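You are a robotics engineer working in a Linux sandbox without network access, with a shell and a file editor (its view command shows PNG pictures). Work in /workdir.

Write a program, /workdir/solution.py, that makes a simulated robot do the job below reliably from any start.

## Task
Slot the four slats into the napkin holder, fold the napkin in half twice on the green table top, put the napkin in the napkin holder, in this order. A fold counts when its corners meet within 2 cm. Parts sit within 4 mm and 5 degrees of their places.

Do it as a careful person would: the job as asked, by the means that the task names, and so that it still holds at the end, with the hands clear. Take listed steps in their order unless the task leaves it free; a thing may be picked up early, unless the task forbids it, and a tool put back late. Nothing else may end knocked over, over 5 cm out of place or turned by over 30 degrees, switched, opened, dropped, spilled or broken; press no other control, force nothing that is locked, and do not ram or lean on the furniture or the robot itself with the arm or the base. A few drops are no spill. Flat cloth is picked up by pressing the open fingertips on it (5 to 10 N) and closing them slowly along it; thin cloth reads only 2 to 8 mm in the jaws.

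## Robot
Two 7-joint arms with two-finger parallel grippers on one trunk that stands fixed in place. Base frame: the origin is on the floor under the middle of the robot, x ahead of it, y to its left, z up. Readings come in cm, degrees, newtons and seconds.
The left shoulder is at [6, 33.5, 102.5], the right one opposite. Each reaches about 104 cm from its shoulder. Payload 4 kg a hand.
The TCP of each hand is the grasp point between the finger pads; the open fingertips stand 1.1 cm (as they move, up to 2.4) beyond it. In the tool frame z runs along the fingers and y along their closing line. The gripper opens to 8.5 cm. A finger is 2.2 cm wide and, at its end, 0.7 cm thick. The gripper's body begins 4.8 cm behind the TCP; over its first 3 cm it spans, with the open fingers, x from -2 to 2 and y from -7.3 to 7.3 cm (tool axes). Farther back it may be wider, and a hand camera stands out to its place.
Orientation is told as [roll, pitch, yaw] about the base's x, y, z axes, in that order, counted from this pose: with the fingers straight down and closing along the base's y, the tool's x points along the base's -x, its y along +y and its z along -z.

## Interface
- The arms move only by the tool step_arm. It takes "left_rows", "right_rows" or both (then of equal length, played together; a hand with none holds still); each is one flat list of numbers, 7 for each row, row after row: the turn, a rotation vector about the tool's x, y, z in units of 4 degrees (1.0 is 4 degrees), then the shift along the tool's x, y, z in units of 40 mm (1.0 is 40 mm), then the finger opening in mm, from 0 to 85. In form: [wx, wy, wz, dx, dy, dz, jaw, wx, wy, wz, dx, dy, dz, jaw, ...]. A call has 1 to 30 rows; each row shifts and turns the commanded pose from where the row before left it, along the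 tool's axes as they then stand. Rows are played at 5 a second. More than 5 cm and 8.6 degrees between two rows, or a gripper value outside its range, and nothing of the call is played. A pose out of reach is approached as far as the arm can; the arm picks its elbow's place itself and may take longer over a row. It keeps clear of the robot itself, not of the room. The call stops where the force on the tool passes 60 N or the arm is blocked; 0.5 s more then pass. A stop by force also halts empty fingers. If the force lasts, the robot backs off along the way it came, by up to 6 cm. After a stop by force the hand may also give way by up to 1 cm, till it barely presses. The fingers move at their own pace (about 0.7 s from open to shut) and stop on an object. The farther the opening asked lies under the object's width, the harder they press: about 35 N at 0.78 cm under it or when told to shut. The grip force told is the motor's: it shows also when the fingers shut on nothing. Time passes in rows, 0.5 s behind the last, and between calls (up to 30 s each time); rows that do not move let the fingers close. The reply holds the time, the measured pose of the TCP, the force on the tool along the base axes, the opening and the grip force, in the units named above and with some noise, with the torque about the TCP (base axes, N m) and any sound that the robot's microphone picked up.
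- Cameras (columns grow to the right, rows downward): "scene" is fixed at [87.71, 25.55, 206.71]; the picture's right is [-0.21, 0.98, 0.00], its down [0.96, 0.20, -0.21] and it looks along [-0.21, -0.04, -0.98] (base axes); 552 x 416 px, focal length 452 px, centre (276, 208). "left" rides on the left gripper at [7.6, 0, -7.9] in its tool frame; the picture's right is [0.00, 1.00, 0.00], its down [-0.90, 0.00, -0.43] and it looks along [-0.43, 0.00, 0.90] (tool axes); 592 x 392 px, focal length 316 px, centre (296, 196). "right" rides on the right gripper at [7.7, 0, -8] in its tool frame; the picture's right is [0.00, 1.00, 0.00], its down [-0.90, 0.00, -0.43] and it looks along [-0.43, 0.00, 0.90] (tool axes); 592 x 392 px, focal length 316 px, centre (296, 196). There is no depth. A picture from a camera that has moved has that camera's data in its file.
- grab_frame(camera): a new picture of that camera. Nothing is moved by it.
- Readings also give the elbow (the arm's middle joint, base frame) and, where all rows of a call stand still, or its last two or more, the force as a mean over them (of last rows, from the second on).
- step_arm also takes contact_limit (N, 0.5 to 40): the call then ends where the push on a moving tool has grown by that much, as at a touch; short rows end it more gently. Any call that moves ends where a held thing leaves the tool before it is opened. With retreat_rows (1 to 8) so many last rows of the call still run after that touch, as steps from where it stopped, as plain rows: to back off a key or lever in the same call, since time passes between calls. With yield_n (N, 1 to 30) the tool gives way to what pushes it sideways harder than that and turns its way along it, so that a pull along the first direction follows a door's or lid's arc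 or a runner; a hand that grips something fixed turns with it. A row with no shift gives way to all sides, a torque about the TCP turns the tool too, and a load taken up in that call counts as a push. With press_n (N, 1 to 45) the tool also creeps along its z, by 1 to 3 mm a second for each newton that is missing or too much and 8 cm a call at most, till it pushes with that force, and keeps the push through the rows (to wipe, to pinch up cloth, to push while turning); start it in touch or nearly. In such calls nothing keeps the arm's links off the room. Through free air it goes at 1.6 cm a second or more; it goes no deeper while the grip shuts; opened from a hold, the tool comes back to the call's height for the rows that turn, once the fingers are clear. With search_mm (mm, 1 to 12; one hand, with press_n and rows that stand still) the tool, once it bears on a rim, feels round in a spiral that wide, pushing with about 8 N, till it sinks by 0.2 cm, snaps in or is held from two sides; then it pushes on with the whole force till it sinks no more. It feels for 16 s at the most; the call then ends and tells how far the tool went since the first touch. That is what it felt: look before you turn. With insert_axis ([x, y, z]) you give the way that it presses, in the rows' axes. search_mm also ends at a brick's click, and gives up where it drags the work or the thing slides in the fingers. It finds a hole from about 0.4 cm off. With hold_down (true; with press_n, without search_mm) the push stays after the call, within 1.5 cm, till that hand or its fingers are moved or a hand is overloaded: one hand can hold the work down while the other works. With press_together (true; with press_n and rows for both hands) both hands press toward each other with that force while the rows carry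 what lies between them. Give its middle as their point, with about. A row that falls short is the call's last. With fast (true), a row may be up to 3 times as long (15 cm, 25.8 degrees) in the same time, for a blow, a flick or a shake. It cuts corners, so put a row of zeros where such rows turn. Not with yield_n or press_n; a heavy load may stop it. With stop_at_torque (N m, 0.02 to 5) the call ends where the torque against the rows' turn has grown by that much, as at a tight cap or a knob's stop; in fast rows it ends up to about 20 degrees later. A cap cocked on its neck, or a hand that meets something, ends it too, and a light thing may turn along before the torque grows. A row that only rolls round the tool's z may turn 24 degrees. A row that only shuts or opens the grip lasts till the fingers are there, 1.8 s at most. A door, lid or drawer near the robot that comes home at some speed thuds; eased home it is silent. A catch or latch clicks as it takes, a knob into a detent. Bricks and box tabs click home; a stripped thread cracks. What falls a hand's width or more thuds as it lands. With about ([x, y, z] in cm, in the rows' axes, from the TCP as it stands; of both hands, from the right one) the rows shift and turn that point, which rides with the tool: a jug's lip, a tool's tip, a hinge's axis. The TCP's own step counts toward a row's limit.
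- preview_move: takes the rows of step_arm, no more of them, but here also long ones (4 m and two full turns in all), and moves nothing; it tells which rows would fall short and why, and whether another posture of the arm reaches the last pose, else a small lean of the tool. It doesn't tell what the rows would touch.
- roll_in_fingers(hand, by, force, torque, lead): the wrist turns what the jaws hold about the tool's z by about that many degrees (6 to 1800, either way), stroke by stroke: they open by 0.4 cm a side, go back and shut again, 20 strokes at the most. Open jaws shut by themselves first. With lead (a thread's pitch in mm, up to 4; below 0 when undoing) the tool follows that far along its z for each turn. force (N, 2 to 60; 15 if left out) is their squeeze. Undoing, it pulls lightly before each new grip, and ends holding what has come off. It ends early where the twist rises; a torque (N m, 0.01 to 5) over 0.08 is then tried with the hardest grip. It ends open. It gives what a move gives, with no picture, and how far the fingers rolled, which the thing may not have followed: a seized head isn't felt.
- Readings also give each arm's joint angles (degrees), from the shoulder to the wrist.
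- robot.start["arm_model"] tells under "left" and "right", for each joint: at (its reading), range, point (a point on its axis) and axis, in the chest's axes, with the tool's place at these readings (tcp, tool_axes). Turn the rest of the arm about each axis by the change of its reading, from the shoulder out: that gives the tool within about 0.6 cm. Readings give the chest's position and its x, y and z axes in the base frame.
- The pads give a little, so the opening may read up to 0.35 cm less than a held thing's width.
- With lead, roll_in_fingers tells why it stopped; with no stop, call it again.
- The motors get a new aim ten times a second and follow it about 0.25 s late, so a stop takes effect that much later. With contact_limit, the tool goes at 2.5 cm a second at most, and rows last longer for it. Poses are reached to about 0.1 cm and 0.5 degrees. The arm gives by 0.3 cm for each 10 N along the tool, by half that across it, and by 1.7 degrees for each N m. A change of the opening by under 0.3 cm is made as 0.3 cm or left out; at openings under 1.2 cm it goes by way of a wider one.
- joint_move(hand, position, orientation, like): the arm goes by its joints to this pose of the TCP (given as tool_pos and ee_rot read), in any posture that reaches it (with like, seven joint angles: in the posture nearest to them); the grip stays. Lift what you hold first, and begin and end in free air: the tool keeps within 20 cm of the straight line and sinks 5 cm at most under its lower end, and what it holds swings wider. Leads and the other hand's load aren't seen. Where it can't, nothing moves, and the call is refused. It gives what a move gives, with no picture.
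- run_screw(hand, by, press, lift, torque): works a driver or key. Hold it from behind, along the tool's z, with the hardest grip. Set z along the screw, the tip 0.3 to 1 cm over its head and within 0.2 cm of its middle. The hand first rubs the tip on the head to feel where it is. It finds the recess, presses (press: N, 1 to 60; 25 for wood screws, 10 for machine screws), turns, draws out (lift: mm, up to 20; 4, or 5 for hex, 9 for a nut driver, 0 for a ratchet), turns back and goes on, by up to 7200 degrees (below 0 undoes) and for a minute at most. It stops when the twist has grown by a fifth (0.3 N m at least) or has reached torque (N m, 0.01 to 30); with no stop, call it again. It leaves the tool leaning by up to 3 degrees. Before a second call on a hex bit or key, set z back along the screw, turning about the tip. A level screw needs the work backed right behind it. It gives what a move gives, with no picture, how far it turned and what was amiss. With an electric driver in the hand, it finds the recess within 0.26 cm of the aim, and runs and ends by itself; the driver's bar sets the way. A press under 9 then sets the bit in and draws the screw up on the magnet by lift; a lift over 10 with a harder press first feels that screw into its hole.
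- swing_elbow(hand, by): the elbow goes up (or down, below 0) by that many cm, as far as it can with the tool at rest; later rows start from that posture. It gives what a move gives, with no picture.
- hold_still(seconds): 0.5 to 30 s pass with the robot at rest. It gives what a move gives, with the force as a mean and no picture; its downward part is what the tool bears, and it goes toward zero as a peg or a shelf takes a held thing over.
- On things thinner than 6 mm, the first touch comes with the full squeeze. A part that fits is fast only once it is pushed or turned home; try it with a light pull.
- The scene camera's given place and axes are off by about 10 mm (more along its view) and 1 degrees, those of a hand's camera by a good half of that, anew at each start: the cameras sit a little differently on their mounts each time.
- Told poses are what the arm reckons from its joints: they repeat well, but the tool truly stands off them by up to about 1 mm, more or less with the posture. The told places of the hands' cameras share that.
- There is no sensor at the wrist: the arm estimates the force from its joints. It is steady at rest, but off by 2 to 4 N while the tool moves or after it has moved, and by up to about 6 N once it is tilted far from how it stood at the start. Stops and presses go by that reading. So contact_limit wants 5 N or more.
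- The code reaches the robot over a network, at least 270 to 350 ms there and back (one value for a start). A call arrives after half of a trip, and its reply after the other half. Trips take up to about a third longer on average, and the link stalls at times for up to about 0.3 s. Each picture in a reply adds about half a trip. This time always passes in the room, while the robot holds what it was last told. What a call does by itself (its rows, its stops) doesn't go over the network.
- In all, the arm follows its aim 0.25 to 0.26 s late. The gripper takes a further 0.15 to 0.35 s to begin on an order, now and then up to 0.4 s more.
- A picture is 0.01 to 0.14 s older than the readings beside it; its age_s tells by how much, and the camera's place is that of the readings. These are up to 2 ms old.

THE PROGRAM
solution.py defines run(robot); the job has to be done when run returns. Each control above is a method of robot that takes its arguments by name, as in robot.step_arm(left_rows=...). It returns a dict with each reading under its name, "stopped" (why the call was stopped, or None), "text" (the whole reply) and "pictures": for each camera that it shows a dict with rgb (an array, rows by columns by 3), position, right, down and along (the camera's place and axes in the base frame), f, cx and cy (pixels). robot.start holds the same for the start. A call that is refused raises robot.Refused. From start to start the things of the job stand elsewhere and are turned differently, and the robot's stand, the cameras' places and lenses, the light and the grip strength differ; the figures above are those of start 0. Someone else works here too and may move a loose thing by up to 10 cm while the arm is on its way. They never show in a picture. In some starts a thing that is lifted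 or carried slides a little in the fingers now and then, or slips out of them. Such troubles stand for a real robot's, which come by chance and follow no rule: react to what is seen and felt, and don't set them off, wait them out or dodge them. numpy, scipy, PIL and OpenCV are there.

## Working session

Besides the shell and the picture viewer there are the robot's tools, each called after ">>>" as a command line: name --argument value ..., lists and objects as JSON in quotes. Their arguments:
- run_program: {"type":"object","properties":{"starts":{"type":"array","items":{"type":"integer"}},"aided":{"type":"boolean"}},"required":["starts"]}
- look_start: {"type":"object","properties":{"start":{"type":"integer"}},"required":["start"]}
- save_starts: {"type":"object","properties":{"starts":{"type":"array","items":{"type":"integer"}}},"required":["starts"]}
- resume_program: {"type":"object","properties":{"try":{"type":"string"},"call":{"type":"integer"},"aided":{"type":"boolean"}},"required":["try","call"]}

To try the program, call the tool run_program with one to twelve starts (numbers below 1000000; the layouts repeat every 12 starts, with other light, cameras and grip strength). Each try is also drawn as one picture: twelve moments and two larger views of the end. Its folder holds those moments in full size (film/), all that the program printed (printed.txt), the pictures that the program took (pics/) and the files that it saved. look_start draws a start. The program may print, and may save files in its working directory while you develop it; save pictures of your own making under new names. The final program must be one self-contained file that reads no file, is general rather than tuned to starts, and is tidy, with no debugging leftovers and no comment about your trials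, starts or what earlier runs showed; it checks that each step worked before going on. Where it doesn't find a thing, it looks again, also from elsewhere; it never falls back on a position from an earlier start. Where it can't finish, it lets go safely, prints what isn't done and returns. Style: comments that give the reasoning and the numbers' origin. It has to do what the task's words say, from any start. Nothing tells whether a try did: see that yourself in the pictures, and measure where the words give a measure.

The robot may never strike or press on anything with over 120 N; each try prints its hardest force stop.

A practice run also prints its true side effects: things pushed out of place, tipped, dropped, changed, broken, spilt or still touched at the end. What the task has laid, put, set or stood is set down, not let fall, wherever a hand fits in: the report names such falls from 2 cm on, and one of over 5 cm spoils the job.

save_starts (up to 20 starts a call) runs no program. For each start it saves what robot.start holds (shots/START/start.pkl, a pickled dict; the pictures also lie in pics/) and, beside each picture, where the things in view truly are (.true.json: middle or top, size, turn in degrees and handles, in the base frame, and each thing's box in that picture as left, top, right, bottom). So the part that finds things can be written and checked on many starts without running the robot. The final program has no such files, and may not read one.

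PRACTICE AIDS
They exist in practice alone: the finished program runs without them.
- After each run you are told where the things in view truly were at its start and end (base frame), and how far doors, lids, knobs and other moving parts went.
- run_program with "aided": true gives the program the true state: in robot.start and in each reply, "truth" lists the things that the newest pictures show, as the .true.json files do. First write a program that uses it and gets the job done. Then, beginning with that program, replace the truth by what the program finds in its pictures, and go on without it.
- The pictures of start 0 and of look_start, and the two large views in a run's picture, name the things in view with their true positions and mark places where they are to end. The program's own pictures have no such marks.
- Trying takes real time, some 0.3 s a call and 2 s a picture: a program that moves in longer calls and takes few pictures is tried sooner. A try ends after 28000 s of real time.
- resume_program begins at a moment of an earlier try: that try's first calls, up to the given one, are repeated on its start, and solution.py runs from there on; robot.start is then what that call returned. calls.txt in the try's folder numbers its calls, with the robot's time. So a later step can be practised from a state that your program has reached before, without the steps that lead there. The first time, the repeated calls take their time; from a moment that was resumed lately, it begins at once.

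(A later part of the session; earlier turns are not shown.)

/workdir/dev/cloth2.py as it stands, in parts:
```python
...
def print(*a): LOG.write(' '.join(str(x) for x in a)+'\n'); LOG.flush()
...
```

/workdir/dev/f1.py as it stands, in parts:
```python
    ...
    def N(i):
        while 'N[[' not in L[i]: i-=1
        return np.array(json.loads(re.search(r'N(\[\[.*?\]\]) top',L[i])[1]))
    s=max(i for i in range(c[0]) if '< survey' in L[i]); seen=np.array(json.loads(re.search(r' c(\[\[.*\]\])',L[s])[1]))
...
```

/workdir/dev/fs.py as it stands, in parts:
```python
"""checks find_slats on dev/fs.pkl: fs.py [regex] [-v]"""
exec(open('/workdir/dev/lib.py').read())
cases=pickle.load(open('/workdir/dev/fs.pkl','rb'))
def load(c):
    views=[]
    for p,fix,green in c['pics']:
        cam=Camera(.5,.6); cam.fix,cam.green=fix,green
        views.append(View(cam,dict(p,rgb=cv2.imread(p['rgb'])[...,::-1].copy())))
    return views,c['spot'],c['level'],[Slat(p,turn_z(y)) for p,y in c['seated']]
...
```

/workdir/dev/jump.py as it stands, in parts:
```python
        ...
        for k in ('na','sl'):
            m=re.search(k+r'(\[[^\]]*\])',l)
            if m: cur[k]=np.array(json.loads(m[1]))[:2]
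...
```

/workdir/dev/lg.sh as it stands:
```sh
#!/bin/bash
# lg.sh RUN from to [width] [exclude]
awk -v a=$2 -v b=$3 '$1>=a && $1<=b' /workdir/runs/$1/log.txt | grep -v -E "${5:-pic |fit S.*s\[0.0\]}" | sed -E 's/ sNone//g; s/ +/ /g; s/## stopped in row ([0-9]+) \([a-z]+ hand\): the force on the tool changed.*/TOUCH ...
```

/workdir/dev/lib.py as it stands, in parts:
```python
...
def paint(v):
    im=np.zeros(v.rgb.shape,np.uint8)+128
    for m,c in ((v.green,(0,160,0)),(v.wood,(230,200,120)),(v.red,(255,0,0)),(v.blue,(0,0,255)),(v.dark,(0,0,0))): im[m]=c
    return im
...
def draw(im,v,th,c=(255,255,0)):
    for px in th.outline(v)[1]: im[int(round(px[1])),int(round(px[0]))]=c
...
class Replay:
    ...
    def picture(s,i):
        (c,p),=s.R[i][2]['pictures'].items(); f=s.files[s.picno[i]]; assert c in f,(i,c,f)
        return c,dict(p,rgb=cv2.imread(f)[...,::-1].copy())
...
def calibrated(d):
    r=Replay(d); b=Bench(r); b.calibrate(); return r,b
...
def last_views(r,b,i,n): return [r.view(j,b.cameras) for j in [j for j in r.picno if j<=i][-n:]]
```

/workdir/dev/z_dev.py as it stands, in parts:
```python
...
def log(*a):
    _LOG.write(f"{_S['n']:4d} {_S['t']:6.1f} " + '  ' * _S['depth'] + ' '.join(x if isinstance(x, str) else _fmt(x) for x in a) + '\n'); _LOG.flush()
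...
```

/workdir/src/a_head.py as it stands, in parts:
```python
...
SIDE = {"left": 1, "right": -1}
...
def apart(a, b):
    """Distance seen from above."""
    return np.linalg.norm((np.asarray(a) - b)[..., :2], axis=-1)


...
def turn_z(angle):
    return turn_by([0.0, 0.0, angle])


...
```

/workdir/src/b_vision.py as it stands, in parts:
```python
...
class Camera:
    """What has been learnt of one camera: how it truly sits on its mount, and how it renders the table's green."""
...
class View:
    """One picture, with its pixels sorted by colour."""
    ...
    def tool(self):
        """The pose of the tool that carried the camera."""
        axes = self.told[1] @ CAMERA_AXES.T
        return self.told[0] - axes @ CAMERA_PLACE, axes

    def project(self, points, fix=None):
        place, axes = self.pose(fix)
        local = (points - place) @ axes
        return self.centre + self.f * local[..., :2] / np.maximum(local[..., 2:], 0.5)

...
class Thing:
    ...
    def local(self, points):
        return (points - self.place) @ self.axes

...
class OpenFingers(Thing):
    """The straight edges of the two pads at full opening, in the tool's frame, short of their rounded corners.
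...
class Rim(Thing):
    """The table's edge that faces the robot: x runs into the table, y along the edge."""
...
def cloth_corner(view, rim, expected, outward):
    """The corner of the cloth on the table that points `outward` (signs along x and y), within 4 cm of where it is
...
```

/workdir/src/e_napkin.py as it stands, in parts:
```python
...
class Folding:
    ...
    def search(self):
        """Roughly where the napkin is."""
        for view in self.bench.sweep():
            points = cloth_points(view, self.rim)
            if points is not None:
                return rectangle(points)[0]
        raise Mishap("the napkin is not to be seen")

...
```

```bash
cd /workdir; dev/lg.sh 042_start13 88 122 200 'zzzz' | cut -c1-200; echo; dev/lg.sh 042_start16 132 140 220 'zzzz'
```

```text
 88 227.9 mv 16 r[39.02,-55.57,99.35][-50,0,0] F[0.1,0.4,-0.1] w8.52 j[-19,70,5]
 88 227.9 FAULT done
 88 227.9 > seat left G[0.17, -0.0, 2.0][0.0, 30.2, 0.0] 1 -1
 88 227.9 > carry left G[0.17, -0.0, 2.0][0.0, 30.2, 0.0] S[64.93, 2.62, 86.05] y18.0 p-0.0 r-0.0
 89 234.6 mv 29 l[65.23,2.81,87.86][18,29,10] F[-0.1,-0.1,0.3] w0.88 j[-24,42,-38]
 91 235.9 pic left na[71.0,-15.7,76.1]18.0/0 si[80.8,-12.5,77.0]-72.0/0 si[65.2,2.7,85.5]18.0/3 si[63.5,58.7,76.6]-104.0/0 si[66.8,57.9,76.6]-104.0/0 N[[58.4,45.9,74.1],[57.7,13.6,74.1],[90.0,12.3,74.
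 91 235.9 fit S[65.1, 2.67, 85.83] y18.1 p0.2 r0.3 s[0.77] d [0.07, -0.01, -0.08]
 91 235.9 fit S[65.18, 2.69, 85.54] y18.2 p1.7 r0.3 s[0.77] d [0.08, -0.01, -0.3]
 91 235.9 fit H[68.11, -7.33, 75.05] y18.00 s[0.15] d [-0.06, -0.0, 0.0]
 92 238.1 mv 3 l[64.73,2.63,84.32][18,35,11] F[-1.3,0.1,-0.1] w0.88 j[-24,30,-42]
 93 242.7 mv 19 l[64.91,2.62,78.78][18,28,9] F[0.8,-0.5,2.6] w0.88 j[-26,32,-39] contact_limit=9
 94 245.0 mv 3 l[64.85,2.62,78.66][18,29,10] F[0.5,-1.1,-0.5] w2.4 j[-26,32,-39]
 95 246.2 mv 2 l[64.88,2.6,82.64][18,29,10] F[-1.1,-1.1,-1.3] w2.4 j[-24,36,-39]
 96 247.7 mv 3 l[64.79,2.66,88.62][18,29,10] F[-0.8,-1.0,-1.7] w6.0 j[-22,42,-39]
 96 247.7 < handle left
 96 247.7 > inspect_holder left
 97 249.4 mv 4 l[64.82,-7.96,100.59][12,25,6] F[-0.5,-0.4,-1.2] w8.52 j[-21,74,-41]
 99 250.7 pic left na[71.0,-15.7,76.1]18.0/0 si[80.8,-12.5,77.0]-72.0/0 si[64.9,2.7,76.0]18.0/0 si[63.5,58.7,76.6]-104.0/0 si[66.8,57.9,76.6]-104.0/0 N[[58.4,45.9,74.1],[57.7,13.6,74.1],[90.0,12.3,74.
 99 250.7 fit H[68.18, -7.34, 75.05] y17.97 s[0.33] d [0.01, -0.03, 0.0]
 99 250.7 fit S[80.79, -12.45, 77.05] y107.6 p0.0 r0.0 s[0.87] d [0.01, -0.0, -0.0]
 99 250.7 fit S[67.67, -5.66, 77.05] y-162.4 p0.0 r0.0 s[0.0] d [0.0, 0.0, 0.0]
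 99 250.7 fit S[60.87, -18.78, 77.05] y-72.4 p0.0 r0.0 s[0.0] d [0.0, 0.0, 0.0]
 99 250.7 fit S[73.99, -25.58, 77.05] y17.6 p0.0 r0.0 s[0.0] d [0.0, 0.0, 0.0]
 99 250.7 fit H[70.83, -15.61, 75.05] y17.62 s[0.86] d [0.0, 0.0, 0.0]
 100 253.9 mv 7 l[67.74,-14.27,100.6][-22,23,-10] F[-0.4,-1.6,-1.1] w8.52 j[-25,70,-8]
 102 255.2 pic left na[71.0,-15.7,76.1]18.0/0 si[80.8,-12.5,77.0]-72.0/0 si[64.9,2.7,76.0]18.0/0 si[63.5,58.7,76.6]-104.0/0 si[66.8,57.9,76.6]-104.0/0 N[[58.4,45.9,74.1],[57.7,13.6,74.1],[90.0,12.3,74
 102 255.2 fit H[70.85, -15.62, 75.05] y17.61 s[0.9] d [0.02, -0.01, 0.0]
 102 255.2 fit S[80.81, -12.45, 77.05] y107.6 p0.0 r0.0 s[0.9] d [0.01, -0.0, -0.0]
 102 255.2 fit S[67.69, -5.66, 77.05] y-162.4 p0.0 r0.0 s[0.0] d [0.0, 0.0, 0.0]
 102 255.2 fit S[60.89, -18.78, 77.05] y-72.4 p0.0 r0.0 s[0.0] d [0.0, 0.0, 0.0]
 102 255.2 fit S[74.01, -25.58, 77.05] y17.6 p0.0 r0.0 s[0.0] d [0.0, 0.0, 0.0]
 102 255.2 fit H[70.85, -15.62, 75.05] y17.61 s[0.9] d [-0.0, 0.0, 0.0]
 102 255.2 < inspect_holder view
 103 255.2 pic scene na[71.0,-15.7,76.1]18.0/0 si[80.8,-12.5,77.0]-72.0/0 si[64.9,2.7,76.0]18.0/0 si[63.5,58.7,76.6]-104.0/0 si[66.8,57.9,76.6]-104.0/0 N[[58.4,45.9,74.1],[57.7,13.6,74.1],[90.0,12.3,7
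 103 255.2 > loose_spots [view, view]
 103 255.2 < loose_spots [[64.83, 2.95, 76.05], [64.9, 59.12, 76.05]]
 104 261.6 mv 19 l[57.14,-3.38,94.33][-147,9,9] F[-0.6,0.3,-0.1] w8.52 j[1,78,109]
 106 263.0 pic left na[71.0,-15.7,76.1]18.0/0 si[80.8,-12.5,77.0]-72.0/0 si[64.9,2.7,76.0]18.0/0 si[63.5,58.7,76.6]-104.0/0 si[66.8,57.9,76.6]-104.0/0 N[[58.4,45.9,74.1],[57.7,13.6,74.1],[90.0,12.3,74
 107 270.4 mv 30 l[64.83,11.39,94.4][70,-2,-10] F[-1.7,-2.5,0.5] w8.52 j[-48,88,-65]
 108 272.2 mv 3 l[65.55,12.88,94.39][92,-3,-12] F[-2.2,-0.3,-1.4] w8.52 j[-52,92,-83]
 110 273.5 pic left na[71.0,-15.7,76.1]18.0/0 si[80.8,-12.5,77.0]-72.0/0 si[64.9,2.7,76.0]18.0/0 si[63.5,58.7,76.6]-104.0/0 si[66.8,57.9,76.6]-104.0/0 N[[58.4,45.9,74.1],[57.7,13.6,74.1],[90.0,12.3,74
 111 276.9 mv 9 l[63.22,-0.18,96.6][63,12,23] F[-0.5,0.5,0.7] w8.52 j[-28,99,-86]
 113 278.3 pic left na[71.0,-15.7,76.1]18.0/0 si[80.8,-12.5,77.0]-72.0/0 si[64.9,2.7,76.0]18.0/0 si[63.5,58.7,76.6]-104.0/0 si[66.8,57.9,76.6]-104.0/0 N[[58.4,45.9,74.1],[57.7,13.6,74.1],[90.0,12.3,74
 113 278.3 > find_slats [view, view, view] [64.83, 2.95, 76.05] 74.05 [S[80.81, -12.46, 77.05] y107.6 p0.0 r0.0]
 113 278.3 < find_slats [S[64.8, 2.66, 75.77] y-162.0 p0.0 r-0.0 s[0.46, 0.59, 1.0]]
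 113 278.3 > handle [S[64.8, 2.66, 75.77] y-162.0 p0.0 r-0.0 s[0.46, 0.59, 1.0]] [H[70.85, -15.62, 75.05] y17.61 s[0.9]]
 113 278.3 > take <left G[0.2, 0.0, 2.0][0.0, 30.0, 0.0] S[64.8, 2.66, 75.77] y18.0 p-0.0 r0.0 o2.0>
 113 278.3 > close_on <left G[0.2, 0.0, 2.0][0.0, 30.0, 0.0] S[64.8, 2.66, 75.77] y18.0 p-0.0 r0.0 o2.0> [0.40, 0.20, 0.15, 1, 1, 1]
 114 282.6 mv 9 l[64.98,2.74,84.27][18,28,10] F[-2.2,0.3,1.4] w6.52 j[-28,39,-36]
 116 284.0 pic left na[71.0,-15.7,76.1]18.0/0 si[80.8,-12.5,77.0]-72.0/0 si[64.9,2.7,76.0]18.0/0 si[63.5,58.7,76.6]-104.0/0 si[66.8,57.9,76.6]-104.0/0 N[[58.4,45.9,74.1],[57.7,13.6,74.1],[90.0,12.3,74
 116 284.0 fit S[64.82, 2.65, 75.8] y18.0 p0.0 r0.0 s[1.0] d [0.01, -0.02, 0.03]
 117 286.2 mv 4 l[65.01,2.73,81.47][18,29,9] F[0.9,0.2,1.0] w2.04 j[-29,35,-36]
 118 288.6 mv 5 l[65.02,2.75,77.73][18,29,9] F[-0.8,-1.0,0.9] w2.04 j[-32,32,-35] contact_limit=9
 119 290.4 mv 3 l[65.02,2.65,77.85][18,29,9] F[-0.6,-0.4,-0.5] w0.88 j[-32,32,-35]
 119 290.4 < close_on G[0.19, -0.0, 2.05][0.0, 30.2, 0.0]
 120 292.5 mv 6 l[64.96,2.73,88.09][18,29,9] F[0.1,-1.4,-1.1] w0.88 j[-26,43,-36]
 120 292.5 < take G[0.19, -0.0, 2.05][0.0, 30.2, 0.0]
 120 292.5 > seat left G[0.19, -0.0, 2.05][0.0, 30.2, 0.0] 1 -1
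 120 292.5 > carry left G[0.19, -0.0, 2.05][0.0, 30.2, 0.0] S[67.69, -5.66, 86.05] y17.6 p-0.0 r-0.0
 121 294.3 mv 4 l[67.88,-5.64,88.15][18,29,9] F[-1.2,-0.5,0.1] w0.88 j[-27,56,-44]

 132 306.3 mv 13 l[38.94,55.46,99.46][50,0,0] F[5.1,-1.5,0.8] w8.49 j[-12,68,-3]
 132 306.3 > seat right G[0.16, -0.0, 2.02][0.0, 29.7, 0.0] 2 1
 132 306.3 > carry right G[0.16, -0.0, 2.02][0.0, 29.7, 0.0] S[62.77, -18.68, 86.07] y-55.3 p0.0 r0.0
 133 311.4 mv 21 r[62.72,-18.74,88.23][-55,17,-25] F[4.1,2.8,-3.8] w0.87 j[-28,56,-58]
 135 312.7 pic right na[71.4,-12.8,76.1]-145.0/0 si[80.0,-6.9,77.0]-55.0/0 si[62.7,-18.6,86.2]125.0/179 si[65.0,52.2,76.6]-100.0/0 si[68.3,51.6,76.6]-100.0/0 N[[56.8,40.4,74.1],[58.9,8.2,74.1],[91.1,9.6,74.1],[89.1,41.8,
 135 312.7 fit S[62.67, -18.54, 86.24] y-55.4 p0.2 r-0.2 s[0.72] d [-0.01, 0.0, -0.02]
 135 312.7 fit S[62.69, -18.58, 86.33] y-55.4 p-1.1 r-0.2 s[0.7] d [0.04, 0.0, 0.09]
 135 312.7 fit H[71.36, -12.72, 75.07] y34.68 s[0.89] d [0.0, 0.02, 0.0]
 136 314.7 mv 3 r[62.7,-18.67,84.3][-56,21,-30] F[2.4,0.6,-3.2] w0.87 j[-28,49,-63]
 137 318.5 mv 19 r[62.74,-18.48,81.61][-55,17,-25] F[3.0,0.5,-1.4] w0.87 j[-31,49,-59] contact_limit=9 TOUCH15
 137 318.5 !! Mishap the slat does not go in [handle:1095, turn_up:1278, _fseat:1886, seat:1210]
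 137 318.5 > let_go
 138 320.1 mv 3 r[62.78,-18.65,86.09][-55,17,-24] F[2.5,2.3,-3.2] w0.87 j[-28,54,-58]
 139 320.1 pic scene na[71.4,-12.8,76.1]-145.0/0 si[80.0,-6.9,77.0]-55.0/0 si[62.8,-18.8,83.1]125.0/172 si[65.0,52.2,76.6]-100.0/0 si[68.3,51.6,76.6]-100.0/0 N[[56.8,40.4,74.1],[58.9,8.2,74.1],[91.1,9.6,74.1],[89.1,41.8,
 139 320.1 > set_down right [S[87.67, -1.84, 76.07] y130.0 p0.0 r0.0, S[87.67, -1.84, 76.07] y-50.0 p-0.0 r-0.0, S[90.17, -6.84, 76.07] y130.0 p0.0 r0.0, S[90.17, -6.84, 76.07] y-50.0 p-0.0 r-0.0, S[90.17, -4.34, 76.07] 
 139 320.1 > stand right G[0.16, -0.0, 2.02][0.0, 29.7, 0.0] S[70.14, 10.63, 76.07] y10.0 p0.0 r0.0
 139 320.1 > carry right G[0.16, -0.0, 2.02][0.0, 29.7, 0.0] S[70.14, 10.63, 86.07] y10.0 p0.0 r0.0
 140 325.6 mv 17 r[70.4,10.7,88.01][10,30,5] F[2.5,1.4,-2.4] w0.87 j[-28,45,-15]
```

```bash
cd /workdir; dev/lg.sh 042_start18 30 70 260 'zzzz'; ls runs/042_start18/pics | head -60 | tr '\n' ' '; cat dev/pk.py
```

```text
 30 75.7 pic scene na[70.8,-8.5,76.1]118.0/0 si[59.0,52.8,76.6]-70.0/0 si[62.2,54.0,76.6]-70.0/0 si[65.4,55.1,76.6]-70.0/0 si[68.6,56.3,76.6]-70.0/0 N[[53.8,41.9,74.1],[53.6,9.5,74.1],[85.9,8.6,74.1],[86.2,41.0,74.1]] top74.1 sl[63.8,54.5,74.9]-70.0/0
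 30 75.7 fit H[70.86, -8.4, 75.11] y28.33 s[0.96] d [0.0, 0.0, 0.0]
 30 75.7 fit H[70.86, -8.44, 75.15] y28.35 s[0.96] d [-0.02, -0.03, 0.04]
 30 75.7 fit H[70.89, -8.39, 75.11] y28.35 s[0.99] d [0.03, -0.01, 0.01]
 30 75.7 fit H[70.86, -8.37, 75.12] y28.34 s[0.99] d [0.01, 0.03, 0.01]
 30 75.7 fit H[70.84, -8.41, 75.09] y28.33 s[0.96] d [-0.02, 0.01, -0.02]
 30 75.7 fit H[70.86, -8.38, 75.13] y28.34 s[0.53] d [0.01, 0.02, 0.02]
 30 75.7 fit H[70.95, -8.49, 75.16] y28.34 s[0.43] d [0.03, -0.12, 0.06]
 30 75.7 fit H[70.88, -8.42, 75.22] y28.35 s[0.46] d [0.01, -0.03, 0.11]
 30 75.7 fit H[70.72, -8.39, 75.06] y28.44 s[0.46] d [-0.12, 0.08, -0.05]
 30 75.7 < calibrate None cpu2.9
 30 75.7 variant 6 None
 30 75.7 > inspect_holder
 31 81.2 mv 15 r[68.1,-6.25,100.64][-39,20,-16] F[-1.1,1.1,0.2] w8.51 j[-18,79,-56]
 33 82.7 pic right na[70.8,-8.5,76.1]118.0/0 si[59.0,52.8,76.6]-70.0/0 si[62.2,54.0,76.6]-70.0/0 si[65.4,55.1,76.6]-70.0/0 si[68.6,56.3,76.6]-70.0/0 N[[53.8,41.9,74.1],[53.6,9.5,74.1],[85.9,8.6,74.1],[86.2,41.0,74.1]] top74.1 sl[63.8,54.5,74.9]-70.0/0
 33 82.7 fit H[70.86, -8.37, 75.11] y28.32 s[0.96] d [0.01, 0.02, 0.0]
 33 82.7 fit S[80.06, -3.42, 77.11] y118.3 p0.0 r0.0 s[0.0] d [0.0, 0.0, 0.0]
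 33 82.7 fit S[65.91, 0.83, 77.11] y-151.7 p0.0 r0.0 s[0.0] d [0.0, 0.0, 0.0]
 33 82.7 fit S[61.66, -13.33, 77.11] y-61.7 p0.0 r0.0 s[0.0] d [0.0, 0.0, 0.0]
 33 82.7 fit S[75.82, -17.57, 77.11] y28.3 p0.0 r0.0 s[0.0] d [0.0, 0.0, 0.0]
 33 82.7 fit H[70.86, -8.37, 75.11] y28.32 s[0.96] d [0.0, 0.0, 0.0]
 33 82.7 < inspect_holder view
 33 82.7 > search
 34 88.0 mv 15 r[39.04,-55.44,99.53][-50,0,0] F[-1.5,0.3,0.1] w8.51 j[-18,69,4]
 35 88.0 pic scene N[[53.8,41.9,74.1],[53.6,9.5,74.1],[85.9,8.6,74.1],[86.2,41.0,74.1]] top74.1
 35 88.0 < search [19.66, -0.32, 0.0]
 35 88.0 > survey [19.66, -0.32, 0.0]
 36 92.8 mv 12 l[59.93,14.03,110.29][93,14,26] F[-1.9,-0.3,0.1] w8.51 j[13,91,-117]
 38 94.2 pic left N[[53.8,41.9,74.1],[53.6,9.5,74.1],[85.9,8.6,74.1],[86.2,41.0,74.1]] top74.1
 38 94.2 rim [49.16, 24.66, 74.11] 0.54 [0.94]
 38 94.2 < survey O m[70.1,24.7] s[34.7,34.1] t-1.5 f0.92 c[[53.2,41.6],[53.1,8.9],[86.3,8.3],[86.6,41.2]]
 39 94.2 pic scene N[[53.8,41.9,74.1],[53.6,9.5,74.1],[85.9,8.6,74.1],[86.2,41.0,74.1]] top74.1
 39 94.2 > fold
 39 94.2 > lane 20 20
 39 94.2 < lane 1.08
 39 94.2 > to_rim 1.08 1.90
 40 100.1 mv 18 l[58.24,25.37,78.29][0,0,0] F[-1.1,-1.1,1.1] w8.51 j[6,45,-13]
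 41 102.3 mv 3 l[58.04,25.14,75.67][0,0,0] F[-1.3,-1.6,0.8] w8.51 j[6,42,-13]
 42 102.3 pic scene N[[53.8,41.9,74.1],[53.6,9.5,74.1],[85.9,8.6,74.1],[86.2,41.0,74.1]] top74.1
 43 105.1 mv 6 l[58.17,25.12,75.21][0,0,0] F[-0.6,-0.9,6.5] w8.51 j[6,41,-13] press_n=6
 44 107.8 mv 9 l[52.27,25.65,75.19][1,0,0] F[1.9,-1.2,6.1] w8.51 j[6,33,-15] press_n=6
 45 109.8 mv 4 l[52.17,25.82,83.93][1,0,0] F[-1.4,-0.5,-1.1] w8.51 j[5,46,-14]
 45 109.8 > survey [15.05, 0.33, 0.0]
 46 113.7 mv 15 l[57.84,14.67,111.0][92,9,25] F[-1.2,-1.9,-0.5] w8.51 j[11,98,-114]
 48 115.1 pic left N[[47.9,42.3,73.4],[48.1,10.0,73.5],[80.3,9.6,74.1],[80.1,41.9,74.1]] top74.1
 48 115.1 < survey O m[64.3,25.4] s[34.3,34.1] t-0.8 f0.93 c[[47.2,42.1],[47.6,9.3],[80.7,9.3],[80.3,42.2]]
 49 121.3 mv 22 l[44.24,44.09,85.72][86,32,-16] F[1.0,-1.1,1.1] w8.06 j[-56,7,7] r[44.65,7.05,85.3][91,33,0] F[0.2,-1.7,1.6] w8.06 j[27,25,8]
 50 121.3 pic scene N[[47.9,42.3,73.4],[48.1,10.0,73.5],[80.3,9.6,74.1],[80.1,41.9,74.1]] top74.1
 51 124.4 mv 8 l[50.66,40.28,75.19][86,32,-15] F[0.7,1.6,0.4] w8.06 j[-47,-27,3] r[51.08,10.98,75.18][91,33,0] F[-0.9,-0.3,1.0] w8.06 j[26,19,6]
 52 128.3 mv 15 l[47.97,40.37,76.85][86,32,-16] F[1.3,-0.6,-0.6] w0.15 j[-48,-26,4] r[48.27,11.04,76.62][90,33,0] F[0.2,-0.6,1.4] w0.15 j[26,19,4]
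 53 132.7 mv 17 l[51.51,40.5,109.52][86,32,-16] F[-1.6,0.2,-1.3] w0.15 j[-34,53,-43] r[51.95,11.17,109.32][91,33,0] F[0.0,-0.4,-0.2] w0.15 j[20,64,32]
 55 140.3 mv 24 l[73.72,40.7,89.21][86,32,-16] F[-1.5,0.9,0.5] w0.15 j[-27,28,-48] r[74.08,11.2,88.97][90,33,0] F[-0.5,-0.5,1.6] w0.15 j[13,51,43]
 56 143.2 mv 10 l[61.33,40.62,80.76][86,32,-16] F[1.5,0.7,-0.6] w0.15 j[-30,3,-30] r[61.7,11.12,80.73][91,33,0] F[0.3,0.1,1.9] w0.15 j[18,30,27]
 58 144.5 pic left N[[61.9,42.5,79.9],[62.1,10.3,80.2],[55.7,9.1,74.1],[55.0,41.5,74.1]] top80.2
 58 144.5 corner left [56.49, 42.2, 74.11] [53.72, 39.92, 74.11]
 60 146.6 pic right N[[61.9,42.5,79.9],[62.1,10.3,80.2],[55.7,9.1,74.1],[55.0,41.5,74.1]] top80.2
 60 146.6 corner right [56.8, 9.42, 74.11] [55.65, 9.26, 74.11]
 61 150.2 mv 10 l[55.29,37.84,77.06][86,32,-16] F[0.2,-0.2,0.5] w0.15 j[-26,-14,-29] r[57.19,10.98,76.96][91,33,1] F[0.0,-0.7,2.7] w0.15 j[18,22,20]
 62 154.0 mv 11 l[52.63,37.8,87.17][86,32,-15] F[0.0,0.5,0.9] w5.05 j[-32,2,-33] r[54.52,10.95,87.0][90,33,0] F[-0.5,-0.4,1.5] w5.02 j[17,33,24]
 62 154.0 < fold [15.87, 1.08, 0.0]
 62 154.0 > survey [15.87, 1.08, 0.0]
 63 159.4 mv 22 r[38.99,-55.59,99.32][-50,0,0] F[-1.2,0.8,0.2] w8.51 j[-18,69,4]
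 64 162.9 mv 9 l[58.08,15.28,110.98][93,10,26] F[-0.5,0.3,-0.5] w8.51 j[8,95,-112]
 66 164.3 pic left N[[54.3,39.5,74.1],[56.8,9.7,74.2],[55.7,9.1,74.1],[55.1,41.5,74.1]] top76.0
 66 164.3 < survey O m[62.8,25.0] s[18.1,34.1] t2.1 f0.90 c[[54.4,41.5],[55.3,8.4],[72.1,8.6],[69.9,42.1]]
 67 164.3 pic scene N[[54.3,39.5,74.1],[56.8,9.7,74.2],[55.7,9.1,74.1],[55.1,41.5,74.1]] top76.0
 67 164.3 > arrange -92.09
 67 164.3 > lane 20.79 26
 67 164.3 < lane 1.21
 67 164.3 > lane 11.05 20.50
 67 164.3 < lane -4.04
 68 168.4 mv 10 l[62.83,25.14,78.25][93,0,0] F[-1.2,-2.7,0.3] w8.51 j[-16,53,-89]
 69 170.7 mv 3 l[62.89,25.03,75.75][93,0,0] F[-0.9,0.0,1.1] w8.51 j[-17,50,-88]
 70 170.7 pic scene N[[54.3,39.5,74.1],[56.8,9.7,74.2],[55.7,9.1,74.1],[55.1,41.5,74.1]] top76.0
000_left.json 000_left.png 000_right.json 000_right.png 000_scene.json 000_scene.png 004_scene.json 004_scene.png 008_right.json 008_right.png 012_right.json 012_right.png 016_right.json 016_right.png 020_right.json 020_right.png 026_left.json 026_left.png 030_left.json 030_left.png 034_left.json 034_left.png 038_left.json 038_left.png 041_scene.json 041_scene.png 045_right.json 045_right.png 048_scene.json 048_scene.png 052_left.json 052_left.png 053_scene.json 053_scene.png 057_scene.json 057_scene.png 064_left.json 064_left.png 067_scene.json 067_scene.png 077_left.json 077_left.png 079_right.json 079_right.png 087_left.json 087_left.png 088_scene.json 088_scene.png 091_scene.json 091_scene.png 099_left.json 099_left.png 100_scene.json 100_scene.png 103_scene.json 103_scene.png 110_left.json 110_left.png 113_scene.json 113_scene.png """pk.py run:call[:x0,y0,x1,y1] ... -> z.png (pictures by call number), -cN columns, -wN width"""
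import sys,glob,re,cv2,numpy as np
cols,W=3,480; ims=[]
for a in sys.argv[1:]:
    if a.startswith('-c'): cols=int(a[2:]); continue
    if a.startswith('-w'): W=int(a[2:]); continue
    p=a.split(':'); d=glob.glob('/workdir/runs/'+p[0].replace('/','_start'))[0]
    fs=[f for f in sorted(glob.glob(d+'/pics/*.png'),key=lambda f:int(f.split('/')[-1].split('_')[0])) if not f.split('/')[-1].startswith('000')]
    calls=[int(l.split()[0]) for l in open(d+'/log.txt') if re.search(r'^ *\d+ +[\d.]+ +pic ',l)]
    for c in p[1].split(','):
        im=cv2.imread(fs[calls.index(int(c))])
        if len(p)>2: x0,y0,x1,y1=map(int,p[2].split(',')); im=im[y0:y1,x0:x1]
        im=cv2.resize(im,(W,W*2//3),interpolation=cv2.INTER_CUBIC if im.shape[1]<W else cv2.INTER_AREA); cv2.putText(im,f'{p[0]}:{c}',(3,12),0,.4,(255,255,255)); ims.append(im)
while len(ims)%cols: ims.append(ims[0]*0)
cv2.imwrite('/workdir/z.png',np.clip(np.vstack([np.hstack(ims[i:i+cols]) for i in range(0,len(ims),cols)])*1.15,0,255).astype(np.uint8))
```

```bash
cd /workdir; python dev/pk.py -c2 -w640 042/18:48,58,60,66
```

```text
(no output)
```

View /workdir/z.png

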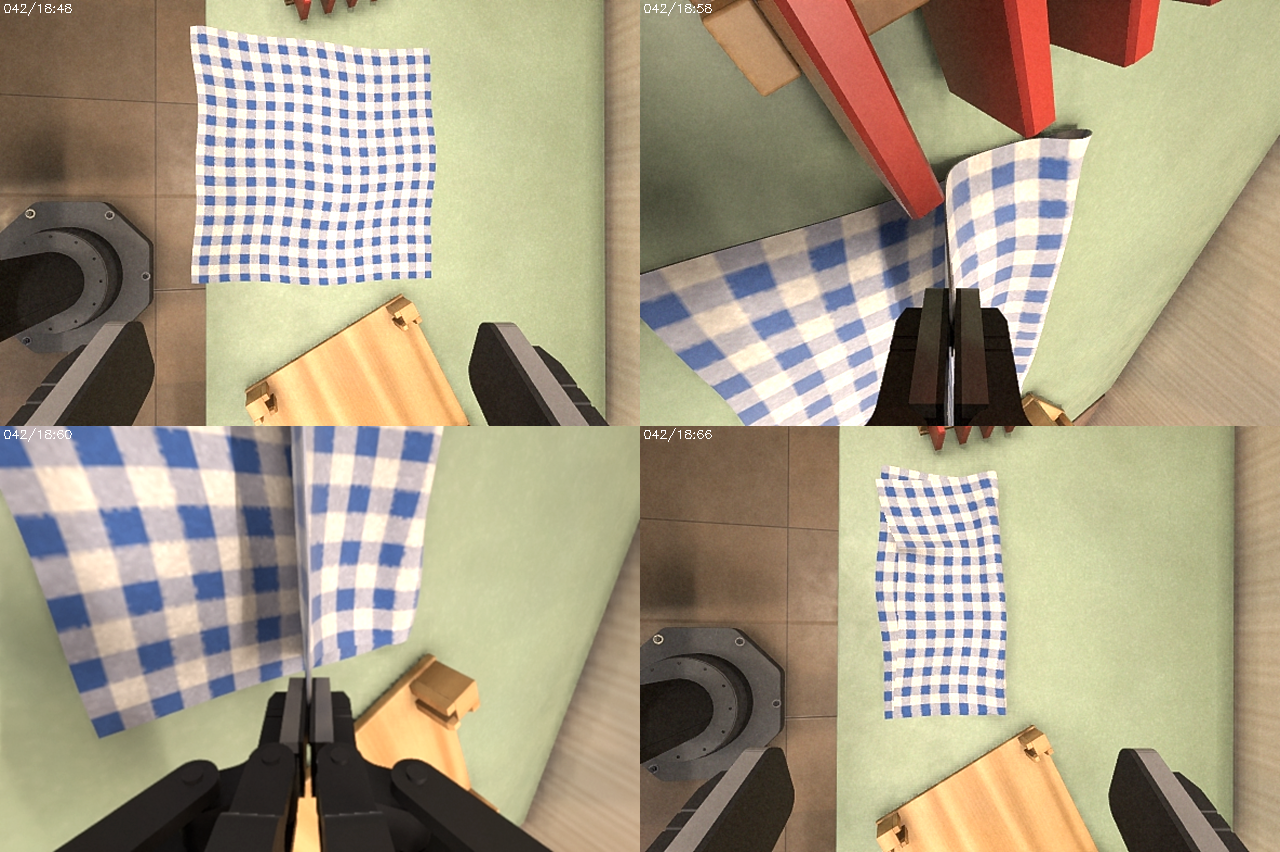

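```bash
cd /workdir; cat dev/lib.py; ls dev; grep -l ' corner ' runs/0*/log.txt | sed 's/runs.//; s/_.*//' | uniq -c
```

```text
import sys,time,json,glob,pickle; sys.path.insert(0,'/workdir/dev')
from sh import *
for f in sorted(glob.glob('/workdir/src/[a-y]_*.py')): exec(compile(open(f).read(),f,'exec'))
np.set_printoptions(precision=2,suppress=True,linewidth=200)
def paint(v):
    im=np.zeros(v.rgb.shape,np.uint8)+128
    for m,c in ((v.green,(0,160,0)),(v.wood,(230,200,120)),(v.red,(255,0,0)),(v.blue,(0,0,255)),(v.dark,(0,0,0))): im[m]=c
    return im
def pic(path):
    p=json.load(open(path[:-4]+'.json')); p['rgb']=cv2.imread(path)[...,::-1].copy(); return p
def draw(im,v,th,c=(255,255,0)):
    for px in th.outline(v)[1]: im[int(round(px[1])),int(round(px[0]))]=c
def rec(d):
    f=open(f'/workdir/runs/{d}/rec.pkl','rb'); out=[]
    while True:
        try: out.append(pickle.load(f))
        except EOFError: return out
class Replay:
    """Feeds a run's recorded replies back in (whatever is asked), as long as the kinds of calls agree."""
    class Refused(Exception): pass
    class End(BaseException): pass
    def __init__(s,d,stop=10**9):
        s.d=d; s.R=rec(d); s.i=0; s.stop=stop; s.start=s.R[0][2]
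        for p in s.start['pictures'].values(): p['rgb']=cv2.imdecode(p['rgb'],1)
        s.files=[f for f in sorted(glob.glob(f'/workdir/runs/{d}/pics/*.png'),key=lambda f:int(f.split('/')[-1].split('_')[0])) if not f.split('/')[-1].startswith('000')]
        s.picno={i:k for k,i in enumerate(i for i,r in enumerate(s.R) if r[0]=='grab_frame')}
    def picture(s,i):
        (c,p),=s.R[i][2]['pictures'].items(); f=s.files[s.picno[i]]; assert c in f,(i,c,f)
        return c,dict(p,rgb=cv2.imread(f)[...,::-1].copy())
    def view(s,i,cams): c,p=s.picture(i); return View(cams[c],p)
    def __getattr__(s,name):
        def g(**k):
            s.i+=1
            if s.i>s.stop or s.i>=len(s.R) or s.R[s.i][0]!=name: raise s.End(s.i,name)
            r=dict(s.R[s.i][2])
            if name=='grab_frame': r['pictures']=dict([s.picture(s.i)])
            return r
        return g
def calibrated(d):
    r=Replay(d); b=Bench(r); b.calibrate(); return r,b
def logged(d,pat): return [(int(l.split()[0]),l) for l in open(f'/workdir/runs/{d}/log.txt') if re.search(pat,l)]
def last_views(r,b,i,n): return [r.view(j,b.cameras) for j in [j for j in r.picno if j<=i][-n:]]
base0.py
base1.py
build.sh
c3.py
c4.py
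cl.py
cloth1.py
cloth2.py
cs.py
dbg.py
drop.py
dry.py
e10.py
e11.py
e12.py
e13.py
e14.py
e15.py
e16.py
e9.py
e_old.py
e_old2.py
ed.py
ev.sh
f1.py
f2.py
f3.py
fault.py
fd.py
fh.py
fo.py
fs.pkl
fs.py
fs_make.py
hd.py
hem.py
jump.py
kin.py
lay.py
lg.sh
lib.py
m1.py
mc.py
mm.py
mock.py
mont.py
pa.py
pk.py
reach.py
rk.py
rp.py
rs.py
sh.py
src_029
src_037
src_038
src_040
src_041
ss.sh
sum.sh
sum2.py
t1.py
tb.py
tc.py
tr.py
v1.py
var.py
var0.py
var1.py
var2.py
z_dev.py
      2 022
      5 023
      4 024
      4 025
      4 026
      4 027
      6 028
      8 029
     11 030
     12 034
     12 038
     12 042
```

```bash
cd /workdir; export OMP_NUM_THREADS=1 OPENBLAS_NUM_THREADS=1; cat > dev/cc_make.py <<'EOF'
"""dataset of cloth_corner calls"""
exec(open('/workdir/dev/lib.py').read())
import os
P='/workdir/dev/cc.pkl'; D=pickle.load(open(P,'rb')) if os.path.exists(P) else {}
for g in sys.argv[1:]:
  for path in sorted(glob.glob('/workdir/runs/'+g)):
    d=path.split('/')[-1]
    if d in D: continue
    L=open(path+'/log.txt').read().split('\n')
    if not any(' corner ' in l for l in L): continue
    try: r,b=calibrated(d)
    except BaseException as e: print(d,'no calibration',repr(e)); continue
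    out=[]; stage=None
    for l in L:
        m=re.search(r' rim (\[.*?\]) (\S+)',l)
        if m: rim=(json.loads(m[1]),float(m[2]))
        m=re.search(r'N(\[\[.*?\]\]) top',l)
        if m: N=np.array(json.loads(m[1]))
        m=re.search(r'> (fold_over|fold)',l)
        if m: stage=m[1]
        if ' corner ' in l:
            i=int(l.split()[0]); h=l.split()[3]; e=json.loads(re.findall(r'\[[^\]]*\]',l)[0])
            c,p=r.picture(i); p['rgb']=cv2.imencode('.png',p['rgb'])[1]
            out.append(dict(i=i,hand=h,pic=p,fix=b.cameras[h].fix,green=b.cameras[h].green,rim=rim,expected=e,N=N,stage=stage))
    D[d]=out; print(d,len(out),flush=True)
pickle.dump(D,open(P,'wb'))
EOF
time python dev/cc_make.py '030_*' '034_*' '038_*' '042_*' | tr '\n' ';'
```

```text
030_start24 6;030_start26 6;030_start27 6;030_start28 6;030_start29 6;030_start30 6;030_start31 6;030_start32 6;030_start33 6;030_start34 6;030_start35 6;034_start24 6;034_start25 6;034_start26 6;034_start27 6;034_start28 6;034_start29 6;034_start30 6;034_start31 6;034_start32 6;034_start33 6;034_start34 6;034_start35 6;038_start24 4;038_start25 4;038_start26 4;038_start27 4;038_start28 4;038_start29 4;038_start30 4;038_start31 4;038_start32 4;038_start33 4;038_start34 4;038_start35 4;042_start12 4;042_start13 4;042_start14 4;042_start15 4;042_start16 4;042_start17 4;042_start18 4;042_start19 4;042_start20 4;042_start21 2;042_start22 4;042_start23 4;
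real	2m9.529s
user	2m6.612s
sys	0m1.429s
```

```bash
cd /workdir; export OMP_NUM_THREADS=1 OPENBLAS_NUM_THREADS=1; cat > dev/cc.py <<'EOF'
exec(open('/workdir/dev/lib.py').read())
D=pickle.load(open('/workdir/dev/cc.pkl','rb'))
def case(c):
    cam=Camera(.5,.6); cam.fix=c['fix']; cam.green=c['green']
    v=View(cam,dict(c['pic'],rgb=cv2.imdecode(c['pic']['rgb'],1)))
    rim=Rim(c['rim'][0],turn_z(c['rim'][1])); e=rim.local(np.array(c['expected']))
    return v,rim,e,np.array([-1 if c['stage']=='fold' else 1,SIDE[c['hand']]])
if __name__=='__main__':
  rows={}
  for d,C in D.items():
    for c in C:
        v,rim,e,o=case(c); N=c['N']; low=N[(N[:,2]<75.5)&(apart(N,c['expected'])<5)]
        if not len(low): continue
        t=low.mean(0); px=v.project(t); got=cloth_corner(v,rim,e,o)
        err=None if got is None else (got-rim.local(t))[:2]
        rows.setdefault((d[:3],c['stage'],c['hand']),[]).append((d[-2:],c['i'],px,v.f,err,(rim.local(t)-e)[:2],v.tool()[0][2]-74))
  for k,R in rows.items():
    print(k)
    if k[0] in sys.argv[1:]:
      for r in R: print('   ',r[0],r[1],r[2].round(),round(r[3]),None if r[4] is None else r[4].round(1),r[5].round(1),round(r[6],1))
    E=np.array([r[4] for r in R if r[4] is not None]); P=np.array([r[2] for r in R])
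    print('    n',len(R),'none',len(R)-len(E),'err mean',E.mean(0),'max',np.abs(E).max(0),'px',P.min(0).round(),P.max(0).round())
EOF
python dev/cc.py 042
```

```text
('030', 'fold', 'left')
    n 11 none 0 err mean [0.18 0.03] max [2.99 0.32] px [-31. 187.] [115. 262.]
('030', 'fold', 'right')
    n 11 none 0 err mean [0.24 0.02] max [3.82 0.2 ] px [ -4. 275.] [136. 358.]
('030', 'fold_over', 'left')
    n 20 none 0 err mean [-0.05  0.12] max [0.16 0.41] px [334.  69.] [457. 196.]
('034', 'fold', 'left')
    n 12 none 0 err mean [-0.08  0.05] max [0.14 0.18] px [ 13. 191.] [106. 237.]
('034', 'fold', 'right')
    n 12 none 0 err mean [-0.11 -0.01] max [0.23 0.23] px [ 73. 277.] [127. 321.]
('034', 'fold_over', 'left')
    n 24 none 0 err mean [0.03 0.16] max [0.2  0.57] px [336.  64.] [454. 199.]
('038', 'fold', 'left')
    n 12 none 0 err mean [0.14 0.11] max [2.69 1.36] px [-19. 181.] [132. 261.]
('038', 'fold', 'right')
    n 12 none 0 err mean [0.14 0.12] max [3.   1.33] px [ 20. 274.] [138. 365.]
('038', 'fold_over', 'left')
    n 11 none 0 err mean [-0.02  0.14] max [0.22 0.39] px [420.  67.] [459. 105.]
('042', 'fold', 'left')
    12 263 [ 79. 209.] 316 [-0.1  0.1] [-0.5 -0.2] 6.9
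    13 271 [ 87. 217.] 316 [ 0. -0.] [-0.2 -0. ] 6.6
    14 205 [ 60. 207.] 316 [-0.   0.1] [-0.2  0.2] 6.7
    15 232 [ 59. 232.] 316 [-0.1  0. ] [-0.6  0. ] 6.8
    16 293 [ 54. 193.] 316 [ 1.  -0.1] [-0.5  0.8] 6.8
    17 75 [106. 182.] 316 [-0.1  0.2] [0.2 0.4] 6.6
    18 58 [ 22. 222.] 316 [-1.3 -1.6] [-1.5 -0.7] 6.8
    19 324 [ 74. 201.] 316 [-0.1  0. ] [-0.4  0.6] 6.8
    20 177 [ 96. 213.] 316 [0.  0.1] [-0.5 -0.3] 6.8
    22 98 [ 39. 211.] 316 [0. 0.] [-0.7  0.8] 6.6
    23 58 [ 54. 205.] 316 [-0.  0.] [-0.7  0.1] 6.8
    n 11 none 0 err mean [-0.06 -0.11] max [1.3  1.56] px [ 22. 182.] [106. 232.]
('042', 'fold', 'right')
    12 265 [ 85. 307.] 316 [-0.   0.2] [-0.7 -0.7] 6.8
    13 273 [ 95. 298.] 316 [-0. -0.] [-0.7 -0.4] 6.6
    14 207 [ 82. 316.] 316 [-0.1 -0.1] [-0.9 -0.2] 6.6
    15 234 [ 94. 300.] 316 [-0.1  0. ] [-0.8 -0.4] 6.6
    16 295 [137. 269.] 316 [-1.4  0. ] [1.  0.3] 6.6
    17 77 [120. 287.] 316 [-0.1  0.1] [-0.2 -0.3] 6.6
    18 60 [ 94. 288.] 316 [-0.   0.2] [-1.1 -0.3] 6.8
    19 326 [ 89. 295.] 316 [-0.1  0.1] [-1. -0.] 6.7
    20 179 [108. 299.] 316 [-0.1  0. ] [-0.7 -0.8] 6.6
    22 100 [ 99. 295.] 316 [-0.1 -0. ] [-1.3 -0.2] 6.6
    23 60 [ 95. 312.] 316 [-0.   0.1] [-1.1 -0.4] 6.6
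    n 11 none 0 err mean [-0.2   0.05] max [1.42 0.21] px [ 82. 269.] [137. 316.]
('042', 'fold_over', 'left')
    12 300 [423.  82.] 316 [0.  0.1] [-0.   0.3] 9.7
    13 308 [450.  77.] 316 [-0.1  0.1] [0.5 1.3] 9.5
    14 242 [428.  74.] 316 [0.  0.1] [-0.2  0.8] 9.4
    15 269 [441.  98.] 316 [0.1 0.1] [-0.1  0.6] 9.5
    17 111 [443.  77.] 316 [-0.   0.2] [-0.2  0.6] 9.4
    18 131 [419.  68.] 316 [ 1.5 -0.8] [-0.9  0.2] 9.8
    19 361 [468.  77.] 316 [0.2 0. ] [0.7 1.2] 9.6
    20 214 [432.  82.] 316 [-0.1  0.3] [0.5 0.7] 9.7
    21 98 [399. 106.] 316 [-0.5  1.5] [-0.2 -0.8] 9.7
    22 135 [464.  75.] 316 [-0.   0.1] [0.8 1.5] 9.3
    23 133 [449.  43.] 316 [0.2 0.3] [0.2 1.6] 9.7
    n 11 none 0 err mean [0.12 0.16] max [1.52 1.48] px [399.  43.] [468. 106.]
```

```bash
cd /workdir; export OMP_NUM_THREADS=1 OPENBLAS_NUM_THREADS=1; python dev/cc.py 030 038 | awk '/^\(/ || /\[ *-?[1-9]\.[0-9]* .*\] \[/ || /None/'; for d in runs/03[4-9]_* runs/04*; do echo "${d##*/} $(grep -B9 '< calibrate' $d/log.txt | grep -o 's\[[0-9.]*\]' | tr -d 's[]' | tr '\n' ' ')"; done | awk '{m=1; for(i=2;i<=NF;i++) if($i<m) m=$i; if (m<0.8) print}'
```

```text
('030', 'fold', 'left')
    35 281 [-31. 262.] 316 [3.  0.3] [-3.7 -0.5] 6.8
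    n 11 none 0 err mean [0.18 0.03] max [2.99 0.32] px [-31. 187.] [115. 262.]
('030', 'fold', 'right')
    35 283 [ -4. 358.] 316 [3.8 0.2] [-4.8 -1.2] 6.6
    n 11 none 0 err mean [0.24 0.02] max [3.82 0.2 ] px [ -4. 275.] [136. 358.]
('030', 'fold_over', 'left')
('034', 'fold', 'left')
('034', 'fold', 'right')
('034', 'fold_over', 'left')
('038', 'fold', 'left')
    30 283 [-19. 261.] 316 [2.7 1.4] [-3.6 -1.5] 6.7
    n 12 none 0 err mean [0.14 0.11] max [2.69 1.36] px [-19. 181.] [132. 261.]
('038', 'fold', 'right')
    30 285 [ 20. 365.] 316 [3.  1.3] [-4.  -2.1] 6.5
    n 12 none 0 err mean [0.14 0.12] max [3.   1.33] px [ 20. 274.] [138. 365.]
('038', 'fold_over', 'left')
('042', 'fold', 'left')
    n 11 none 0 err mean [-0.06 -0.11] max [1.3  1.56] px [ 22. 182.] [106. 232.]
('042', 'fold', 'right')
    n 11 none 0 err mean [-0.2   0.05] max [1.42 0.21] px [ 82. 269.] [137. 316.]
('042', 'fold_over', 'left')
    n 11 none 0 err mean [0.12 0.16] max [1.52 1.48] px [399.  43.] [468. 106.]
042_start18 0.96 0.96 0.99 0.99 0.96 0.53 0.43 0.46 0.46 grep: runs/035_start32/log.txt: No such file or directory
grep: runs/036_start32/log.txt: No such file or directory
grep: runs/037_start32/log.txt: No such file or directory
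```

```bash
cd /workdir; export OMP_NUM_THREADS=1 OPENBLAS_NUM_THREADS=1; cat > /tmp/c18.py <<'EOF'
exec(open('/workdir/dev/lib.py').read())
r,b=calibrated('042_start18')
for h in b.cameras: print(h,b.cameras[h].fix,b.cameras[h].green)
V=last_views(r,b,30,5)[:4]
ims=[]
for v in V:
    im=v.rgb.astype(np.uint8).copy(); p=paint(v)
    for t in (b.holder,OpenFingers(*v.tool())): draw(im,v,t,(255,0,255)); draw(p,v,t,(255,0,255))
    ims.append(np.hstack([im,p]))
cv2.imwrite('/workdir/z.png',np.vstack(ims[:3])[...,::-1])
EOF
python /tmp/c18.py
```

```text
scene [-0.19 -0.11  0.29  0.23 -0.06  0.82] [-0.04  0.22]
left [-0.07  0.71  1.14  1.15  0.2  -0.34] [-0.01  0.24]
right [ 0.38  0.31 -0.85  0.3   0.05  0.29] [-0.    0.22]
```

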